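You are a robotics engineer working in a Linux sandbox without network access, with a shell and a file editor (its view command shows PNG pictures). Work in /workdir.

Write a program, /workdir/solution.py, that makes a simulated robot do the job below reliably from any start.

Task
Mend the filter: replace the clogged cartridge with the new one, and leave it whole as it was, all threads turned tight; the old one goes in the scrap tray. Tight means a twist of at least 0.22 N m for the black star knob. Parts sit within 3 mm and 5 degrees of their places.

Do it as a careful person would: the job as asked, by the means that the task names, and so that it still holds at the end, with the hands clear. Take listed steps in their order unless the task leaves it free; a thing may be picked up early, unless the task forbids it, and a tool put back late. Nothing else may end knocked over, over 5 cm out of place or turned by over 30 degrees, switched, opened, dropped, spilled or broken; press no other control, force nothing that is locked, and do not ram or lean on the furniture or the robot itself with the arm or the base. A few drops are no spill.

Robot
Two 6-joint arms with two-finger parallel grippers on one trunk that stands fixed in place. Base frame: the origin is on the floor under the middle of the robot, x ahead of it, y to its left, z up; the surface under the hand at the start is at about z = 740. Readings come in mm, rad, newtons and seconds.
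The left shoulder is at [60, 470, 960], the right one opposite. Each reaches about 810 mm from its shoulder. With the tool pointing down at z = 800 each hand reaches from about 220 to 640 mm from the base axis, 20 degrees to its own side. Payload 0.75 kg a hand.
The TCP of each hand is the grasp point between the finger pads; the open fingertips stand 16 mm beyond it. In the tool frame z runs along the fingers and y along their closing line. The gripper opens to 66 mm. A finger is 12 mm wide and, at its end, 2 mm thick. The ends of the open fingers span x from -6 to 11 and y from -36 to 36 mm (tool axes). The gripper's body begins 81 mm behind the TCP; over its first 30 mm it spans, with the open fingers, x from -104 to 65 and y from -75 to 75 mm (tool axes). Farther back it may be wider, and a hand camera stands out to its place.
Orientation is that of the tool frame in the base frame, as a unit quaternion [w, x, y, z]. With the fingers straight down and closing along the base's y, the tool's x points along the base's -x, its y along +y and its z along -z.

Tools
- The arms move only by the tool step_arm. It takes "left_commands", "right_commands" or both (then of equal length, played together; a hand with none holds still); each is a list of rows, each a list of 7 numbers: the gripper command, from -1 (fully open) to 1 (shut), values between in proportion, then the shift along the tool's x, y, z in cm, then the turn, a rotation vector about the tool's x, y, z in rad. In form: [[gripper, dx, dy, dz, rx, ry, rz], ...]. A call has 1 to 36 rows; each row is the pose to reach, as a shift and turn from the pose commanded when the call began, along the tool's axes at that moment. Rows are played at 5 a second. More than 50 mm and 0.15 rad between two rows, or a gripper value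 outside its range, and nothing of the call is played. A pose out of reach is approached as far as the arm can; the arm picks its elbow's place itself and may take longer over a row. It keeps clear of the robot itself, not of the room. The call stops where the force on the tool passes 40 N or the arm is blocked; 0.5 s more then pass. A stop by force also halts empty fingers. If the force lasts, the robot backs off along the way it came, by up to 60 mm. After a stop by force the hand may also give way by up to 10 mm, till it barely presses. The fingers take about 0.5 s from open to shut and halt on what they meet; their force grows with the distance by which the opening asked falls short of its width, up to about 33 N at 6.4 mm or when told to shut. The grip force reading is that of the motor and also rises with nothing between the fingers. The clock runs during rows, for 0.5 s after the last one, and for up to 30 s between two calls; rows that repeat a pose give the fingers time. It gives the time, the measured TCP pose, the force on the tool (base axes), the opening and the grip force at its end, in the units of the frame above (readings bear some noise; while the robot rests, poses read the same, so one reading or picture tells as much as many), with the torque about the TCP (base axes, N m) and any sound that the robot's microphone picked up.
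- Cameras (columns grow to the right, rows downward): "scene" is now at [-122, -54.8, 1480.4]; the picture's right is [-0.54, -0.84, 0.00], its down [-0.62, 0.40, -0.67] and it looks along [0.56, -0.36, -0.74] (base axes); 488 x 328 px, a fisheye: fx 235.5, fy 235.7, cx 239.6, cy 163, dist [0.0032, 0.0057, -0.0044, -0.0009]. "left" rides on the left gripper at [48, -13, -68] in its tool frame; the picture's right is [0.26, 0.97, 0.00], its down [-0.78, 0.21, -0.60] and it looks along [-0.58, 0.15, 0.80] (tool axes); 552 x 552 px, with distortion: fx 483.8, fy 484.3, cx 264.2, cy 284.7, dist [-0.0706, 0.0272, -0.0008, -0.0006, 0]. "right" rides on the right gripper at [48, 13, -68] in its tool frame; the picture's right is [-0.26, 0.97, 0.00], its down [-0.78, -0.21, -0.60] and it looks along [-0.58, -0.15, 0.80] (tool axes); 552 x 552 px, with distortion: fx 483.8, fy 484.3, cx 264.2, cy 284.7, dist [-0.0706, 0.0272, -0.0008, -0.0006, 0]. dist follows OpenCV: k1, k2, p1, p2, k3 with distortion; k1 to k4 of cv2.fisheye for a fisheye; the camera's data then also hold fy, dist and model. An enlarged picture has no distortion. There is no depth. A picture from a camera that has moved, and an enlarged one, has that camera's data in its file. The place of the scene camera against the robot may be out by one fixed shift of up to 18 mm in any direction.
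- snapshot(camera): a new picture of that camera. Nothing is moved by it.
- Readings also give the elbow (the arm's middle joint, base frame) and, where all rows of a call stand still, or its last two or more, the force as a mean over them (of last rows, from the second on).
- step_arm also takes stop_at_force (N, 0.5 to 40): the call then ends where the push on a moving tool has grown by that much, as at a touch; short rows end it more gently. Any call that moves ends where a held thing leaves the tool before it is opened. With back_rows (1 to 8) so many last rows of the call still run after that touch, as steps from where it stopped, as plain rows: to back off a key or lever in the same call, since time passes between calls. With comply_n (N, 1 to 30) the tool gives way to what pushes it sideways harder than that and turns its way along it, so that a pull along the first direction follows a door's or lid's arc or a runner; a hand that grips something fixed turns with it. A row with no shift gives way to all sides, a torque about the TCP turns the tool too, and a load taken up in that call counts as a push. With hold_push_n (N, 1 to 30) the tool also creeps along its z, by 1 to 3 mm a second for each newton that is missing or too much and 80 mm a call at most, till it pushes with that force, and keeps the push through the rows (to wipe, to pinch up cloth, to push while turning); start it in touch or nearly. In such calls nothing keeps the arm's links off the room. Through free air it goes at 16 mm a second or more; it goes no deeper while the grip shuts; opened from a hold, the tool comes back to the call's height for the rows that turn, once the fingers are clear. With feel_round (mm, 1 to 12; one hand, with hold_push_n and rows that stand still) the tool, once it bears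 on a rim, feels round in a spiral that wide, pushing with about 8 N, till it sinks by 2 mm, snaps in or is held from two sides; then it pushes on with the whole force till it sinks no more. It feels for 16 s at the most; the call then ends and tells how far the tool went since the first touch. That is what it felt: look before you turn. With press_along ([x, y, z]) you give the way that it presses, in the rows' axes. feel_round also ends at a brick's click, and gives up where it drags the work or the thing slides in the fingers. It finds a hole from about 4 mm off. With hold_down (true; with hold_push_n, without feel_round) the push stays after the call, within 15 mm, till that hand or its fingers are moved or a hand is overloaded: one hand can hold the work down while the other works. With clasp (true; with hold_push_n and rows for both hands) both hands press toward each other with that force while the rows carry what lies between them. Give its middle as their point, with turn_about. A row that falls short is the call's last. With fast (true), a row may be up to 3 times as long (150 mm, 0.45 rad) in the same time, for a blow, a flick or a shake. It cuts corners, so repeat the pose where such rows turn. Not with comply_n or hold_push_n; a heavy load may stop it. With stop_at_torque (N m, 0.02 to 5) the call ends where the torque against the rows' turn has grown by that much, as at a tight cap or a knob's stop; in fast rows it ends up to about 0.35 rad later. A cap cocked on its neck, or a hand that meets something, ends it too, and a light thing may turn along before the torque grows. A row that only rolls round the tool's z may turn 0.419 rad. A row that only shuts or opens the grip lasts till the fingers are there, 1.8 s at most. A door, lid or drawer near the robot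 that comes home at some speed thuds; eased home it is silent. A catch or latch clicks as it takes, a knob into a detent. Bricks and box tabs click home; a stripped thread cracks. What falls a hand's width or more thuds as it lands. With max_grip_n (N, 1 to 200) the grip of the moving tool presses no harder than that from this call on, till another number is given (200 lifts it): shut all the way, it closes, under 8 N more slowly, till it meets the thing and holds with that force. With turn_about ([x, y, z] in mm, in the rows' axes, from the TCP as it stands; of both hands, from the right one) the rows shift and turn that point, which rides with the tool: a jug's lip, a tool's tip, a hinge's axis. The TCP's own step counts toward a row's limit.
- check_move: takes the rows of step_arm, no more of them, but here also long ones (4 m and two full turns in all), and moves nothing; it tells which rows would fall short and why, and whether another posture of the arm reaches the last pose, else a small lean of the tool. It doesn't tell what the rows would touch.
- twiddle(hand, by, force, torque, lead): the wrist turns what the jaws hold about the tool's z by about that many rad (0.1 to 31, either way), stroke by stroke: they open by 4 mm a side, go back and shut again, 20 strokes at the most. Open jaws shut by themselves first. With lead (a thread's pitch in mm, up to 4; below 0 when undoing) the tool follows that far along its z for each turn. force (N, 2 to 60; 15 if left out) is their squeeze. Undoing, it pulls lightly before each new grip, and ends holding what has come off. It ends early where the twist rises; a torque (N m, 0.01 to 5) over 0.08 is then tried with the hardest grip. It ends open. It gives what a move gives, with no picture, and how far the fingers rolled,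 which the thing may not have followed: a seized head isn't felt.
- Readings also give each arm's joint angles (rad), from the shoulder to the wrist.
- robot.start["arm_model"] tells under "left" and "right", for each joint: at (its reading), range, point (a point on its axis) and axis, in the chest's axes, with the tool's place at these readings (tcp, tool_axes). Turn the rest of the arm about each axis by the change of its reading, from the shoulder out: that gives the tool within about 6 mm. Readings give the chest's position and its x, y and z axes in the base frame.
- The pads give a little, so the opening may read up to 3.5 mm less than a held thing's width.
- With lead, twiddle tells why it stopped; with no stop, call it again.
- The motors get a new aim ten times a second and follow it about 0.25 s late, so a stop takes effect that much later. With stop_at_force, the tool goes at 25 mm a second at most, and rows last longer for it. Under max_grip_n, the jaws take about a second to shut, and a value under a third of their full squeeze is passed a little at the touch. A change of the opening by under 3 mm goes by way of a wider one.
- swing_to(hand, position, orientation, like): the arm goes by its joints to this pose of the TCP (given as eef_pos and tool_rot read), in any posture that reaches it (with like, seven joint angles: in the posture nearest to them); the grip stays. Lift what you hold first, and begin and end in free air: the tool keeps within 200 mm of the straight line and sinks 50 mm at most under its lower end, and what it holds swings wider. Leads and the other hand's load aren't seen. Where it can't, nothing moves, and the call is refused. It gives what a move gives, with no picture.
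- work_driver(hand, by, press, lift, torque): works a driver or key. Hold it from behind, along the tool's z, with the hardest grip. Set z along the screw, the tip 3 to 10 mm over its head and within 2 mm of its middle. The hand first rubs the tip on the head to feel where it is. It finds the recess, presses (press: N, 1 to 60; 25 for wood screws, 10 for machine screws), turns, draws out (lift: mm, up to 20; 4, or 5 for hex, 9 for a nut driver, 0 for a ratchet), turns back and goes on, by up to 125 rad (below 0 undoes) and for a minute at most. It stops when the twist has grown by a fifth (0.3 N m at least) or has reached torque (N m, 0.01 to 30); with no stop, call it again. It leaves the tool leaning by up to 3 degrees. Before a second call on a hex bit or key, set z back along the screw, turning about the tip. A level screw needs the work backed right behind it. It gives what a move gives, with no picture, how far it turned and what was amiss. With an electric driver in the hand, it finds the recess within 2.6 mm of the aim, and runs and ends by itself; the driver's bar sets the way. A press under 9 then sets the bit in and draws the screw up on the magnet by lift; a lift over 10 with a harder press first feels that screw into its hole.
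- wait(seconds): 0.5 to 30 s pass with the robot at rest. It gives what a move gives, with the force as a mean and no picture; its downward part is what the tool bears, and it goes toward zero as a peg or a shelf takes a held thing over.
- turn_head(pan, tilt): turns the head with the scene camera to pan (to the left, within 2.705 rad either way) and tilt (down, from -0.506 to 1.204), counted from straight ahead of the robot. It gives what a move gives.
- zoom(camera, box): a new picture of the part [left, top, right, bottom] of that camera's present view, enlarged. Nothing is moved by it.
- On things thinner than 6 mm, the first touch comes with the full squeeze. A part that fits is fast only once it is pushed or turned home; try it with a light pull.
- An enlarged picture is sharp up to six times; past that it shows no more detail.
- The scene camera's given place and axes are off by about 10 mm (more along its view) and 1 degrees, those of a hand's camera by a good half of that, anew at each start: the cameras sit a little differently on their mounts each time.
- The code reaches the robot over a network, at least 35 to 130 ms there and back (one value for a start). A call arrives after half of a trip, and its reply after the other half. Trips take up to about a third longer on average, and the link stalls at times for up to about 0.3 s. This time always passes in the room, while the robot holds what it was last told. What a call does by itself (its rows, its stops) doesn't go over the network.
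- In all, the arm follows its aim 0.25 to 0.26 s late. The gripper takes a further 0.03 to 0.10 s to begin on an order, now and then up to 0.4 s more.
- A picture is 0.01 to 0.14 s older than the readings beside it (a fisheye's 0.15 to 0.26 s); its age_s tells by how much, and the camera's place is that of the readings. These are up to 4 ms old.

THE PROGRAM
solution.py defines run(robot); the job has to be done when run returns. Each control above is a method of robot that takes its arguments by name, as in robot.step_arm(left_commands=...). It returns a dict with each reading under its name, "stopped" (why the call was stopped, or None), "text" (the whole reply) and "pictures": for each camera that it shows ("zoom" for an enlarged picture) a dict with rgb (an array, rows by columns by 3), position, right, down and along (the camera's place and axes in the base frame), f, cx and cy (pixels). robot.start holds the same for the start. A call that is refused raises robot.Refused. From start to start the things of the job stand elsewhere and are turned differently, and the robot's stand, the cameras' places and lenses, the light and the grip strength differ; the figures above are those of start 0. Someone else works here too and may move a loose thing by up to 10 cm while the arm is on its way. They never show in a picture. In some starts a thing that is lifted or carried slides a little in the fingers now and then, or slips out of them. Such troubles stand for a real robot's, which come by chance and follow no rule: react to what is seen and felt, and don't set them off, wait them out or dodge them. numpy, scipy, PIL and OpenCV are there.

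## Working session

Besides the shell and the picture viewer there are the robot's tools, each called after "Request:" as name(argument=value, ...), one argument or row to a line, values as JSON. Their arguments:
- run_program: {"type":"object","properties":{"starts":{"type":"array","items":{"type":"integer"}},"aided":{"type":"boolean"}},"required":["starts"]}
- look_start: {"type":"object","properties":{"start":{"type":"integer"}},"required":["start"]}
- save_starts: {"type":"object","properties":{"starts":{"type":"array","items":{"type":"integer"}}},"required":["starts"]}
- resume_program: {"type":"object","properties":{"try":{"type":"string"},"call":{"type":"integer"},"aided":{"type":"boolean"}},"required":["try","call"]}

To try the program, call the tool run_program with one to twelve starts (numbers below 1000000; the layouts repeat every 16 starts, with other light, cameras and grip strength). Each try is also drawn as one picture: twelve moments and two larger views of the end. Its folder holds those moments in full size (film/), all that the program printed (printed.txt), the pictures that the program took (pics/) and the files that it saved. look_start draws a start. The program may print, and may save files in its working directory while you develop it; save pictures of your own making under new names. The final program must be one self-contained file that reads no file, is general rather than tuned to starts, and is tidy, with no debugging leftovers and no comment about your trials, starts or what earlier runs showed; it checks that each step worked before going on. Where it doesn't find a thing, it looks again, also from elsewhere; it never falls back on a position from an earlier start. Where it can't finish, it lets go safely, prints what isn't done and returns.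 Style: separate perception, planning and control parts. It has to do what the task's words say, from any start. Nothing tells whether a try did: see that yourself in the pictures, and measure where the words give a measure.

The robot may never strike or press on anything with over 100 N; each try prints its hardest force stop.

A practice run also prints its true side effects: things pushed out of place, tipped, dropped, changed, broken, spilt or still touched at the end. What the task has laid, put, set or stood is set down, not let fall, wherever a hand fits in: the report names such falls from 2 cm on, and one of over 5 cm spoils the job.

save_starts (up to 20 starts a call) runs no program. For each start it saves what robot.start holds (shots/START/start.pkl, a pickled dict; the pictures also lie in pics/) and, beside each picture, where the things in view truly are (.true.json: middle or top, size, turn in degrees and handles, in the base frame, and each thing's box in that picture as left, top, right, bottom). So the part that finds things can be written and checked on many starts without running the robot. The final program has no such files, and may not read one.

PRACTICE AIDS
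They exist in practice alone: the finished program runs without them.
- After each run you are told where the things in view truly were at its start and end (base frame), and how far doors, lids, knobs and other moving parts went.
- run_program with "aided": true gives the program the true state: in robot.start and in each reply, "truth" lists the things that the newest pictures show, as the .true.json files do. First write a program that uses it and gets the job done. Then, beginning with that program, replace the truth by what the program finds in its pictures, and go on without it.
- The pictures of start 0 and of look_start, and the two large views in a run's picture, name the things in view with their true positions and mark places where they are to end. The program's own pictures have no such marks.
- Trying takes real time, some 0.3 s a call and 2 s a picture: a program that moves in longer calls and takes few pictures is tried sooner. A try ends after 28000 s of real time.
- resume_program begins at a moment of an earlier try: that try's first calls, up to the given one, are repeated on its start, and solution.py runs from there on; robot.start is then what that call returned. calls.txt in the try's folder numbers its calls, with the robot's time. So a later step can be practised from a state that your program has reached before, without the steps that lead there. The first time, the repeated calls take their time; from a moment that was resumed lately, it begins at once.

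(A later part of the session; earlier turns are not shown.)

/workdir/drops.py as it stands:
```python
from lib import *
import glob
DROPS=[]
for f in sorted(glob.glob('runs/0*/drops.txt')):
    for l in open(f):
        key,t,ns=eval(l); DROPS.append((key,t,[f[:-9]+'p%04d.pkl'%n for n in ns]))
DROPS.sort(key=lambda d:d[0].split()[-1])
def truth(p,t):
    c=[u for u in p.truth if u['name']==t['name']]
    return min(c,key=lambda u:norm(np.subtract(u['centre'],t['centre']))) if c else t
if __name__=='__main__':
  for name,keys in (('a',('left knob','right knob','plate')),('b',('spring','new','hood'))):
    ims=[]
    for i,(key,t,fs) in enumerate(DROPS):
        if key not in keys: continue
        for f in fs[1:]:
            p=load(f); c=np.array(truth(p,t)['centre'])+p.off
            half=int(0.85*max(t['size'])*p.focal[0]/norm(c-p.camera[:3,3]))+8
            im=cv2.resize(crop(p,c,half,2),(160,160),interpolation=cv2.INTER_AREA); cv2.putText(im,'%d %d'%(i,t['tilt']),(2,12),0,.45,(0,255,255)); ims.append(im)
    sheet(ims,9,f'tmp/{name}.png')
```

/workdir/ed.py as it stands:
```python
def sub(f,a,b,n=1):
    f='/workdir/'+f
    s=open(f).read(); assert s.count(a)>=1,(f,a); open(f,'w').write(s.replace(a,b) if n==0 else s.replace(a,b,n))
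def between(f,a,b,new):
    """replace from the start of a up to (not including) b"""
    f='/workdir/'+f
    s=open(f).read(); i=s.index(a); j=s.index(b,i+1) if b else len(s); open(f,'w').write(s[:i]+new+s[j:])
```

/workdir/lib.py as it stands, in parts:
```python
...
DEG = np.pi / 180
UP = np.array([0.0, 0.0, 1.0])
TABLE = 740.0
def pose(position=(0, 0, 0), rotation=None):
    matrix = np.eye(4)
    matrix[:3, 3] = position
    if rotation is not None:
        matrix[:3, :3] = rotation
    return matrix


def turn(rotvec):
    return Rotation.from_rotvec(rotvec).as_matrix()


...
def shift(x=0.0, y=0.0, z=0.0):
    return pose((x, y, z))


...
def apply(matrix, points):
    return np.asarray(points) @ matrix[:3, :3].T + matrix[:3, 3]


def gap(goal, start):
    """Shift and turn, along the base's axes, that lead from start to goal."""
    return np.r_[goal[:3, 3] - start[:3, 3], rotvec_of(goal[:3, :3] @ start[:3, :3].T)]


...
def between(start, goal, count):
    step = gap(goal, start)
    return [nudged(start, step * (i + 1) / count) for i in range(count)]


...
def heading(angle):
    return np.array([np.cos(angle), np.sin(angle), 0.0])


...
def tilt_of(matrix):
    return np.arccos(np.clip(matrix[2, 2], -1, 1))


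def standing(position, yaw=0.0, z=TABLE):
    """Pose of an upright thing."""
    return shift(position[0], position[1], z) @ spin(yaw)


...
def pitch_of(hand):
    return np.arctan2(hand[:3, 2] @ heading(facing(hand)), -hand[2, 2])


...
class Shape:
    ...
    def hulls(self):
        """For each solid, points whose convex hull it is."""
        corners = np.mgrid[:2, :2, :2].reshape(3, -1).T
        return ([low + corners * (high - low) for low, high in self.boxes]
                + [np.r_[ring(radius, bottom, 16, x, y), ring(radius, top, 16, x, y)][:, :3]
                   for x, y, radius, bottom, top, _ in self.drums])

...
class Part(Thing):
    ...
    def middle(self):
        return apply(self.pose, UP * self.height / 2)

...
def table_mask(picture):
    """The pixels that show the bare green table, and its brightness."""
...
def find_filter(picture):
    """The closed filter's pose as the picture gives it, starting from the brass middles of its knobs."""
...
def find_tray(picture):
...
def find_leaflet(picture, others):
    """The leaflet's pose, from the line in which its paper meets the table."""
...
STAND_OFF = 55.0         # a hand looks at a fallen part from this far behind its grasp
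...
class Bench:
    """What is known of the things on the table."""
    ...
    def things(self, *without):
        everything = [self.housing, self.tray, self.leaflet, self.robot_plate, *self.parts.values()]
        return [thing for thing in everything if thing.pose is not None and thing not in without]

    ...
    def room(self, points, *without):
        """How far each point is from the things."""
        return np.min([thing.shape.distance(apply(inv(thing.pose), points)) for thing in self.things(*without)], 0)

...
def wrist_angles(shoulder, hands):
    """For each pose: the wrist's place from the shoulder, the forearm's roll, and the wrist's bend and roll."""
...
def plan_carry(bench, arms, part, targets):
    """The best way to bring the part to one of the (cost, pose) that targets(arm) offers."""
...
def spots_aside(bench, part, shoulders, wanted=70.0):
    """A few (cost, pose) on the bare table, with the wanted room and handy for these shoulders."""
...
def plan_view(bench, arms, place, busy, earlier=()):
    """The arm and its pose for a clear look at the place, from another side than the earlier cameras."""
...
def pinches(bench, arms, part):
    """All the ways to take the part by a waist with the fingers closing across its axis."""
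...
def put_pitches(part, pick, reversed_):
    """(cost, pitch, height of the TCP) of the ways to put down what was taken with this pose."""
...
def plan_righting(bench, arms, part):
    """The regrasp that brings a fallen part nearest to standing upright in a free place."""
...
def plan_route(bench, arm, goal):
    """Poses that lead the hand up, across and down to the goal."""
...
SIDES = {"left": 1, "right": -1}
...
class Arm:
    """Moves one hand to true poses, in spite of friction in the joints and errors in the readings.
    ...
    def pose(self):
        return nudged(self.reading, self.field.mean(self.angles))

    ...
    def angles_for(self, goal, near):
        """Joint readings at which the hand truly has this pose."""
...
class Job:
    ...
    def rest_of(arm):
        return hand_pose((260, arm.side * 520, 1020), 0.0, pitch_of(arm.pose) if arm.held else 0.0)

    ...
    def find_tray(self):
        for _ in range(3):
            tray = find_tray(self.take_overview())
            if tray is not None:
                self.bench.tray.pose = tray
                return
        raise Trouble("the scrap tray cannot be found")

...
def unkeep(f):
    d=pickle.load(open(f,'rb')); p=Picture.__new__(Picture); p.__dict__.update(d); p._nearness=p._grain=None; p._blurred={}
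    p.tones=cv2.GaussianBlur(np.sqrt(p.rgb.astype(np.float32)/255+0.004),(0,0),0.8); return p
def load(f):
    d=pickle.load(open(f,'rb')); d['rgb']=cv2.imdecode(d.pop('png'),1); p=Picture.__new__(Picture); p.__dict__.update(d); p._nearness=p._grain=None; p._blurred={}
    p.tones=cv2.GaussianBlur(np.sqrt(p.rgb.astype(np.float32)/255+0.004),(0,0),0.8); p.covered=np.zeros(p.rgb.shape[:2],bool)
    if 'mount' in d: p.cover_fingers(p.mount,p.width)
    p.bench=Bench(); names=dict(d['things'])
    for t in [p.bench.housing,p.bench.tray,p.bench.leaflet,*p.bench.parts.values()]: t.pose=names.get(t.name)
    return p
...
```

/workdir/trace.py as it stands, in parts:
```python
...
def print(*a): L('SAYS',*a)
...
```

```bash
cd /workdir && export OMP_NUM_THREADS=1 OPENBLAS_NUM_THREADS=1
cat > t13.py <<'E'
from lib import *
import json,sys,types
from multiprocessing import Pool
def mkarms():
    st=pickle.load(open('shots/0/start.pkl','rb')); return [Arm(types.SimpleNamespace(start=st),n) for n in SIDES]
def setup(s,arms):
    p=unkeep('runs/018_start%d/z.pkl'%s); T={t['name']:t for t in json.load(open('shots/%d/pics/000_scene.true.json'%s))['things'] if 'centre' in t}
    w=find_filter(p); F=standing(T['filter hood']['centre']); p.camera=F@inv(w)@p.camera
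    b=Bench(); b.housing.pose=F; b.overview=p; b.bare=table_mask(p)[0]; b.tray.pose=find_tray(p)
    for k,q in b.parts.items(): q.pose=F@shift(0,q.aside,78 if q.aside else q.seat)
    b.parts['new'].pose=standing(T['cartridge']['centre']); b.leaflet.pose=find_leaflet(p,b.things())
    for k in('left knob','right knob','hood','spring','plate'):
        q=b.parts[k]; q.pose=plan_carry(b,arms,q,lambda a:spots_aside(b,q,[a.shoulder])).target
    return b
def go(arm,*goals):
    here,ang=arm.pose,arm.angles; worst=0
    for g in goals:
        st=gap(g,here)
        for s in between(here,g,int(max(norm(st[:3])/30,norm(st[3:])/.125))+1):
            n=arm.angles_for(s,ang); worst=max(worst,np.abs(n-ang).max()); ang=n
        here=g
    arm.reading,arm.angles=here,ang
    a=np.ravel(wrist_angles(arm.shoulder,here[None])[1:]); return worst,a,ang[3:]
def rest(arm):
    arm.held=None; arm.reading=Job.rest_of(arm); arm.angles=arm.angles_for(arm.reading,np.array([0.2,0,1.5,0,1.3,0.2]))
REST={'left knob':[40,90,180],'plate':[35,128,180],'spring':[90],'new':[90],'hood':[128]}
def one(seed):
    rng=np.random.default_rng(seed); arms=mkarms(); s=rng.choice([0,1,3,4,6,8,10,11,12,13,14,15]); b=setup(s,arms)
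    key=list(REST)[seed%5]; q=b.parts[key]; tilt=rng.choice(REST[key]); body=np.vstack(q.whole.hulls())
    while 1:
        at=b.housing.pose[:3,3]+rng.uniform(60,230)*heading(rng.uniform(-3.2,3.2))
        w=pose(at,turn(UP*rng.uniform(-3.2,3.2))@turn([0,tilt*DEG,0])); w=shift(z=TABLE-apply(w,body)[:,2].min())@w
        if b.room(apply(w,body),q).min()>0.5 and at[0]>215: break
    q.pose=w; out='%3d L%-2d %-9s %3d at %s rel %s room %3.0f:'%(seed,s,key,tilt,at[:2].round(),(at-b.housing.pose[:3,3])[:2].round(),b.room(apply(w,body),q).min()); t0=time.time()
    try:
        for a in arms: rest(a)
        arm,h=plan_view(b,arms,q.middle(),None); 
        if arm is None: out+=' NOVIEW'
        else:
            go(arm,*plan_route(b,arm,h)); a2,h2=plan_view(b,arms,q.middle(),arm,[h@arm.mount])
            if a2 is not arm: go(arm,*plan_route(b,arm,Job.rest_of(arm)))
            go(a2,*plan_route(b,a2,h2)); out+=' views %.0f'%(np.arccos((h@arm.mount)[:3,2]@(h2@a2.mount)[:3,2])/DEG)
        pl=plan_righting(b,arms,q)
        if not np.isfinite(pl.cost): return out+' NONE'
        arm=pl.arm; t2=tilt_of(pl.put@inv(pl.pick)@q.pose)/DEG
        out+=' %s c%.1f p%.0f>%.0f w%d o%d tilt %.0f'%(arm.name[0],pl.cost,pitch_of(pl.pick)/DEG,pitch_of(pl.put)/DEG,pl.waist[0],pl.opening,min(t2,180-t2) if q.reversible else t2)
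        j=[go(arm,*plan_route(b,arm,pl.pick@shift(z=-STAND_OFF)),pl.pick)]
        arm.held,arm.grip=q,inv(pl.pick)@q.pose; go(arm,shift(z=6)@pl.pick@shift(z=-30))
        j.append(go(arm,*plan_route(b,arm,shift(z=30)@pl.put),pl.put)); arm.held=None
        go(arm,pl.put@shift(z=-STAND_OFF)); j.append(go(arm,*plan_route(b,arm,Job.rest_of(arm))))
        out+=' jump %.2f'%max(x[0] for x in j)+' wr %s %s'%(j[0][2],j[1][2])
        if max(np.abs(np.abs(x[1])-np.abs(x[2])).max() for x in j)>0.15: out+=' MISMATCH %s %s'%(j[0][1],j[1][1])
    except Trouble as e: out+=' TROUBLE %s'%e
    return out+' %.0fs'%(time.time()-t0)
if __name__=='__main__':
    cv2.setNumThreads(0)
    for r in Pool().imap(one,range(int(sys.argv[1]),int(sys.argv[2]))): print(r)
E
python t5.py | cut -c1-330; time python t13.py 0 30
```

```text
0 [365. -80.] T:l 3.4 p5 f-90 | T:r 1.6 p0 f90 | l:l 3.6 p5 f-75>(300,100)-60 | r:r 3.2 p0 f75>(460,-260)-7 | h:r 2.6 p0 f7>(380,-420)7 | s:r 4.8 p0 f52>(260,-200)82 | p:r 3.6 p0 f52>(260,-80)90 | o:l 2.7 p20 f-60>(443,170)-15 | n:r 1.0 p0 f38>52 | p:r 1.1 p0 f90>52 | s:r 2.6 p0 f82>52 | h:r 0.2 p0 f7>7 9s
1 [315.  70.] T:l 1.6 p0 f-90 | T:r 1.6 p0 f90 | l:l 4.3 p0 f-75>(260,220)-142 | r:r 3.3 p0 f75>(380,-120)75 | h:r 5.1 p15 f38>(420,-280)38 | s:l 5.2 p0 f-60>(340,200)-45 | p:l 4.7 p0 f-60>(260,320)-90 | o:l 1.0 p0 f-60>(392,321)-22 | n:r 2.2 p10 f45>68 | p:l 1.8 p0 f-90>-60 | s:l 2.5 p0 f-45>-60 | h:r 2.5 p15 f38>38 9s
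3 [415.  70.] T:l 1.7 p0 f-90 | T:r 3.8 p15 f75 | l:l 2.9 p0 f-75>(340,240)-38 | r:r 4.3 p10 f68>(300,-100)75 | h:l 2.7 p0 f-7>(280,100)-7 | s:l 5.1 p0 f-45>(320,340)-30 | p:l 3.9 p0 f-45>(360,440)-7 | o:l 1.1 p0 f-45>(493,320)-22 | n:r 3.3 p25 f-7>60 | p:l 1.2 p0 f-7>-45 | s:l 3.0 p0 f-30>-45 | h:l 0.5 p0 f-7>-7 7s
4 [465. -80.] T:l 4.8 p25 f-68 | T:r 1.7 p0 f90 | l:l 5.7 p20 f-52>(340,120)-105 | r:r 2.8 p0 f75>(440,-260)30 | h:r 3.1 p5 f7>(320,-320)7 | s:r 4.7 p0 f45>(300,-60)60 | p:r 3.5 p0 f45>(480,-360)15 | o:l 3.8 p35 f-52>(542,169)-68 | n:r 1.4 p0 f45>45 | p:r 1.3 p0 f15>45 | s:r 2.9 p0 f60>45 | h:r 0.8 p5 f7>7 6s
6 [415. -30.] T:l 1.9 p0 f-90 | T:r 1.6 p0 f90 | l:l 3.2 p0 f-75>(340,140)-52 | r:r 2.8 p0 f75>(420,-220)38 | h:r 3.5 p5 f7>(340,-360)7 | s:r 4.4 p0 f52>(280,-80)98 | p:r 3.8 p0 f52>(460,-320)7 | o:l 2.3 p15 f-52>(492,219)-30 | n:r 1.5 p0 f45>52 | p:r 1.4 p0 f7>52 | s:r 2.9 p0 f68>52 | h:r 0.9 p5 f7>7 8s
8 [415.  70.] T:l 1.7 p0 f-90 | T:r 3.8 p15 f75 | l:l 2.9 p0 f-75>(340,240)-38 | r:r 4.3 p10 f68>(300,-100)75 | h:l 2.7 p0 f-7>(280,100)-7 | s:l 5.1 p0 f-45>(320,340)-30 | p:l 4.0 p0 f-45>(400,200)0 | o:l 1.1 p0 f-45>(492,322)-22 | n:r 3.3 p25 f-15>60 | p:l 1.1 p0 f0>-45 | s:l 3.0 p0 f-30>-45 | h:l 0.5 p0 f-7>-7 7s
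10 [365. -30.] T:l 1.6 p0 f-90 | T:r 1.6 p0 f90 | l:l 3.0 p0 f-75>(300,140)-52 | r:r 2.8 p0 f75>(360,-220)38 | h:r 3.0 p0 f7>(400,-380)7 | s:r 4.5 p0 f52>(280,-180)68 | p:r 3.7 p0 f52>(280,-300)75 | o:l 1.9 p10 f-60>(443,219)-30 | n:r 1.1 p0 f30>52 | p:r 1.5 p0 f75>52 | s:r 2.6 p0 f68>52 | h:r 0.4 p0 f7>7 9s
11 [315.  20.] T:l 1.6 p0 f-90 | T:r 1.5 p0 f90 | l:l 3.8 p0 f-75>(280,180)-68 | r:r 2.8 p0 f75>(340,-160)68 | h:r 3.2 p0 f7>(460,-260)7 | s:r 5.0 p0 f60>(340,-260)38 | p:l 3.8 p0 f-60>(440,120)-75 | o:l 1.0 p0 f-60>(393,271)-30 | n:r 1.4 p0 f7>60 | p:l 1.0 p0 f-75>-60 | s:r 2.7 p0 f38>60 | h:r 0.8 p0 f7>7 9s
12 [365.  20.] T:l 1.6 p0 f-90 | T:r 1.6 p0 f90 | l:l 3.0 p0 f-75>(300,200)-45 | r:r 2.7 p0 f75>(360,-160)45 | h:l 3.8 p0 f-7>(300,340)-7 | s:l 5.1 p0 f-52>(260,80)-90 | p:l 4.0 p0 f-52>(260,140)-90 | o:l 1.1 p0 f-52>(441,269)-30 | n:r 1.7 p5 f22>60 | p:l 1.1 p0 f-90>-52 | s:l 2.7 p0 f-90>-52 | h:l 0.6 p0 f-7>-7 9s
13 [465.  70.] T:l 1.7 p0 f-90 | T:r 4.7 p25 f75 | l:l 2.9 p0 f-75>(380,240)-38 | r:r 5.7 p15 f52>(400,-200)90 | h:l 3.0 p10 f-15>(320,100)-15 | s:l 5.1 p0 f-45>(400,340)-22 | p:l 4.0 p0 f-45>(300,320)-52 | o:l 1.6 p5 f-45>(542,321)-15 | n:l 2.6 p20 f-60>-45 | p:l 1.8 p0 f-52>-45 | s:l 3.0 p0 f-22>-45 | h:l 1.1 p10 f-15>-15 5s
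14 [315.  20.] T:l 1.6 p0 f-90 | T:r 1.5 p0 f90 | l:l 4.2 p0 f-75>(260,180)-142 | r:r 2.7 p0 f75>(300,-160)52 | h:r 4.0 p0 f7>(300,-420)7 | s:r 4.6 p0 f60>(400,-140)38 | p:r 4.0 p0 f60>(480,-320)22 | o:l 1.0 p0 f-60>(395,269)-30 | n:r 1.3 p0 f38>60 | p:r 1.2 p0 f22>60 | s:r 2.7 p0 f45>60 | h:r 0.7 p0 f7>7 10s
15 [315.  20.] T:l 1.6 p0 f-90 | T:r 1.5 p0 f90 | l:l 4.2 p0 f-75>(260,180)-142 | r:r 2.7 p0 f75>(320,-160)52 | h:r 3.0 p0 f7>(440,-260)7 | s:l 5.0 p0 f-60>(440,120)-45 | p:r 3.6 p0 f60>(300,-280)52 | o:l 1.0 p0 f-60>(394,269)-30 | n:l 2.2 p15 f-52>-60 | p:r 1.3 p0 f52>60 | s:l 2.5 p0 f-45>-60 | h:r 0.8 p0 f7>7 10s
  0 L14 left knob  90 at [417. 161.] rel [102. 141.] room   6: views 48 l c7.2 p45>-41 w16 o45 tilt 11 jump 0.36 wr [ 0.8  1.2 -2.3] [0.2 1.2 0.1] 1s
  1 L8  plate     128 at [271. -99.] rel [-144. -169.] room   4: views 53 r c19.2 p-20>-33 w10 o55 tilt 115 jump 0.17 wr [0.4 1.  0.9] [-0.3  1.2 -0.3] 2s
  2 L14 spring     90 at [268. 120.] rel [-47. 100.] room   6: views 49 NONE
  3 L13 new        90 at [534.  38.] rel [ 69. -32.] room  12: views 68 NONE
  4 L12 hood      128 at [480. -96.] rel [ 115. -116.] room  23: views 50 NONE
  5 L12 left knob 180 at [492.  14.] rel [127.  -6.] room  52: views 50 NONE
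  6 L8  plate     128 at [494. -18.] rel [ 79. -88.] room  17: TROUBLE the right arm cannot reach [477. -77. 865.] 0s
  7 L15 spring     90 at [274. 229.] rel [-41. 209.] room  10: views 43 l c6.8 p35>-41 w11 o39 tilt 14 jump 0.21 wr [ 1.4  0.6 -2.6] [0.2 1.2 0.1] 2s
  8 L12 new        90 at [ 456. -189.] rel [  91. -209.] room  44: views 45 r c1.3 p25>-65 w17 o65 tilt 0 jump 0.15 wr [ 0.6  0.9 -1.8] [0.8 1.7 0.6] 3s
  9 L8  hood      128 at [501. 137.] rel [86. 67.] room   1: views 45 l c6.7 p35>-65 w77 o41 tilt 28 jump 0.20 wr [ 1.   0.6 -1.8] [1.  1.3 0.3] 2s
 10 L13 left knob 180 at [364. -37.] rel [-101. -107.] room   1: views 45 NONE
 11 L1  plate      35 at [430. 158.] rel [115.  88.] room  38: views 44 l c5.9 p5>-29 w21 o31 tilt 1 jump 0.13 wr [-0.1  0.8  0.9] [0.5 0.8 0.4] 3s
 12 L11 spring     90 at [297. -98.] rel [ -18. -118.] room  11: views 44 r c16.3 p5>-5 w11 o39 tilt 80 jump 0.12 wr [ 0.   0.7 -0.1] [0.  0.6 0.2] 1s
 13 L14 new        90 at [231. 208.] rel [-84. 188.] room   5: views 45 NONE
 14 L1  hood      128 at [450.  -4.] rel [135. -74.] room   1: TROUBLE there is no clear way for the left hand 0s
 15 L15 left knob 180 at [ 423. -147.] rel [ 108. -167.] room  25: views 45 NONE
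 16 L10 plate     128 at [251. -99.] rel [-114.  -69.] room  39: views 45 r c15.1 p40>-41 w10 o55 tilt 48 jump 0.21 wr [ 1.3  0.7 -2.4] [-0.3  1.2 -0.2] 1s
 17 L12 spring     90 at [446.  52.] rel [81. 32.] room  21: views 41 NONE
 18 L14 new        90 at [ 345. -159.] rel [  30. -179.] room  17: views 45 r c4.7 p-20>71 w17 o65 tilt 10 jump 0.31 wr [0.2 1.2 0.4] [ 0.9  1.7 -2.6] 3s
 19 L11 hood      128 at [ 342. -196.] rel [  27. -216.] room  10: views 45 NONE
 20 L14 left knob  40 at [245.   0.] rel [-70. -20.] room   3: views 51 NONE
 21 L4  plate     180 at [388. -64.] rel [-77.  16.] room   9: views 45 l c19.8 p30>-33 w10 o55 tilt 117 jump 0.13 wr [-0.5  0.7  1. ] [0.  1.3 0. ] 4s
 22 L13 spring     90 at [383.  24.] rel [-82. -46.] room   8: views 46 NONE
 23 L0  new        90 at [256.  52.] rel [-109.  132.] room   9: views 45 l c2.9 p40>-49 w17 o65 tilt 1 jump 0.22 wr [ 1.3  0.6 -2.1] [0.2 1.6 0.2] 4s
 24 L6  hood      128 at [429. 151.] rel [ 14. 181.] room   1: views 45 NONE
 25 L10 left knob  40 at [ 219. -157.] rel [-146. -127.] room   2: views 49 NONE
 26 L14 plate     128 at [222. -17.] rel [-93. -37.] room  10: views 45 NONE
 27 L0  spring     90 at [ 280. -155.] rel [-85. -75.] room  14: views 42 NONE
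 28 L11 new        90 at [288. 229.] rel [-27. 209.] room   5: views 45 l c15.6 p-20>-25 w68 o65 tilt 85 jump 0.15 wr [0.4 0.8 0.6] [0.  1.  0.1] 2s
 29 L15 hood      128 at [457. 153.] rel [142. 133.] room   8: views 45 l c10.5 p35>-65 w77 o41 tilt 29 jump 0.38 wr [-1.4  0.4  2. ] [1.  1.6 0.9] 1s
real	1m54.454s
user	3m42.554s
sys	0m0.436s
```

```bash
cd /workdir && export OMP_NUM_THREADS=1 OPENBLAS_NUM_THREADS=1
python - <<'E'
from ed import *
sub('t13.py',"if not np.isfinite(pl.cost): return out+' NONE'","""if not np.isfinite(pl.cost):
            P=list(pinches(b,arms,q)); F=[p for p in P if np.isfinite(p[0].cost)]
            return out+' NONE picks %d reach %d pitches %s puts %d spots %s'%(len(P),len(F),sorted({round(pitch_of(p.pick)/DEG) for p,_ in F}),sum(len(list(put_pitches(q,p.pick,r))) for p,r in F),[len(spots_aside(b,q,[a.shoulder],100)) for a in arms])""")
sub('t13.py',"range(int(sys.argv[1]),int(sys.argv[2]))","eval(sys.argv[1])")
sub('t13.py',"def setup(s,arms):\n","""def setup(s,arms):
    import os
    f='tmp/bench%d.pk'%s
    if not os.path.exists(f): pickle.dump([t.pose for t in setup0(s,arms).things()],open(f,'wb'))
    p=unkeep('runs/018_start%d/z.pkl'%s); P=pickle.load(open(f,'rb')); b=Bench()
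    for t,w in zip([b.housing,b.tray,b.leaflet,b.robot_plate,*b.parts.values()],P): t.pose=w
    p.camera=b.housing.pose@inv(find_filter(p))@p.camera; b.overview=p; b.bare=table_mask(p)[0]
    return b
def setup0(s,arms):
""")
E
time python t13.py "[2,3,4,5,10,13,15,17,19,20,22,24,25,26,27]"
```

```text
  2 L14 spring     90 at [268. 120.] rel [-47. 100.] room   6: views 49 NONE picks 0 reach 0 pitches [] puts 0 spots [3, 3]
  3 L13 new        90 at [534.  38.] rel [ 69. -32.] room  12: views 48 NONE picks 570 reach 0 pitches [] puts 0 spots [3, 3]
  4 L12 hood      128 at [480. -96.] rel [ 115. -116.] room  23: views 50 NONE picks 0 reach 0 pitches [] puts 0 spots [3, 3]
  5 L12 left knob 180 at [492.  14.] rel [127.  -6.] room  52: views 50 NONE picks 0 reach 0 pitches [] puts 0 spots [3, 3]
 10 L13 left knob 180 at [364. -37.] rel [-101. -107.] room   1: views 45 NONE picks 0 reach 0 pitches [] puts 0 spots [3, 3]
 13 L14 new        90 at [231. 208.] rel [-84. 188.] room   5: views 45 NONE picks 0 reach 0 pitches [] puts 0 spots [3, 3]
 15 L15 left knob 180 at [ 423. -147.] rel [ 108. -167.] room  25: views 45 NONE picks 0 reach 0 pitches [] puts 0 spots [3, 3]
 17 L12 spring     90 at [446.  52.] rel [81. 32.] room  21: views 41 NONE picks 272 reach 0 pitches [] puts 0 spots [3, 3]
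 19 L11 hood      128 at [ 342. -196.] rel [  27. -216.] room  10: views 45 NONE picks 0 reach 0 pitches [] puts 0 spots [3, 3]
 20 L14 left knob  40 at [245.   0.] rel [-70. -20.] room   3: views 51 NONE picks 0 reach 0 pitches [] puts 0 spots [3, 3]
 22 L13 spring     90 at [383.  24.] rel [-82. -46.] room   8: views 43 NONE picks 0 reach 0 pitches [] puts 0 spots [3, 3]
 24 L6  hood      128 at [429. 151.] rel [ 14. 181.] room   1: views 45 NONE picks 0 reach 0 pitches [] puts 0 spots [3, 3]
 25 L10 left knob  40 at [ 219. -157.] rel [-146. -127.] room   2: views 49 NONE picks 0 reach 0 pitches [] puts 0 spots [3, 3]
 26 L14 plate     128 at [222. -17.] rel [-93. -37.] room  10: views 45 NONE picks 0 reach 0 pitches [] puts 0 spots [3, 3]
 27 L0  spring     90 at [ 280. -155.] rel [-85. -75.] room  14: views 42 NONE picks 64 reach 32 pitches [-5, 0, 5] puts 162 spots [3, 3]
real	0m45.827s
user	1m21.811s
sys	0m0.429s
```

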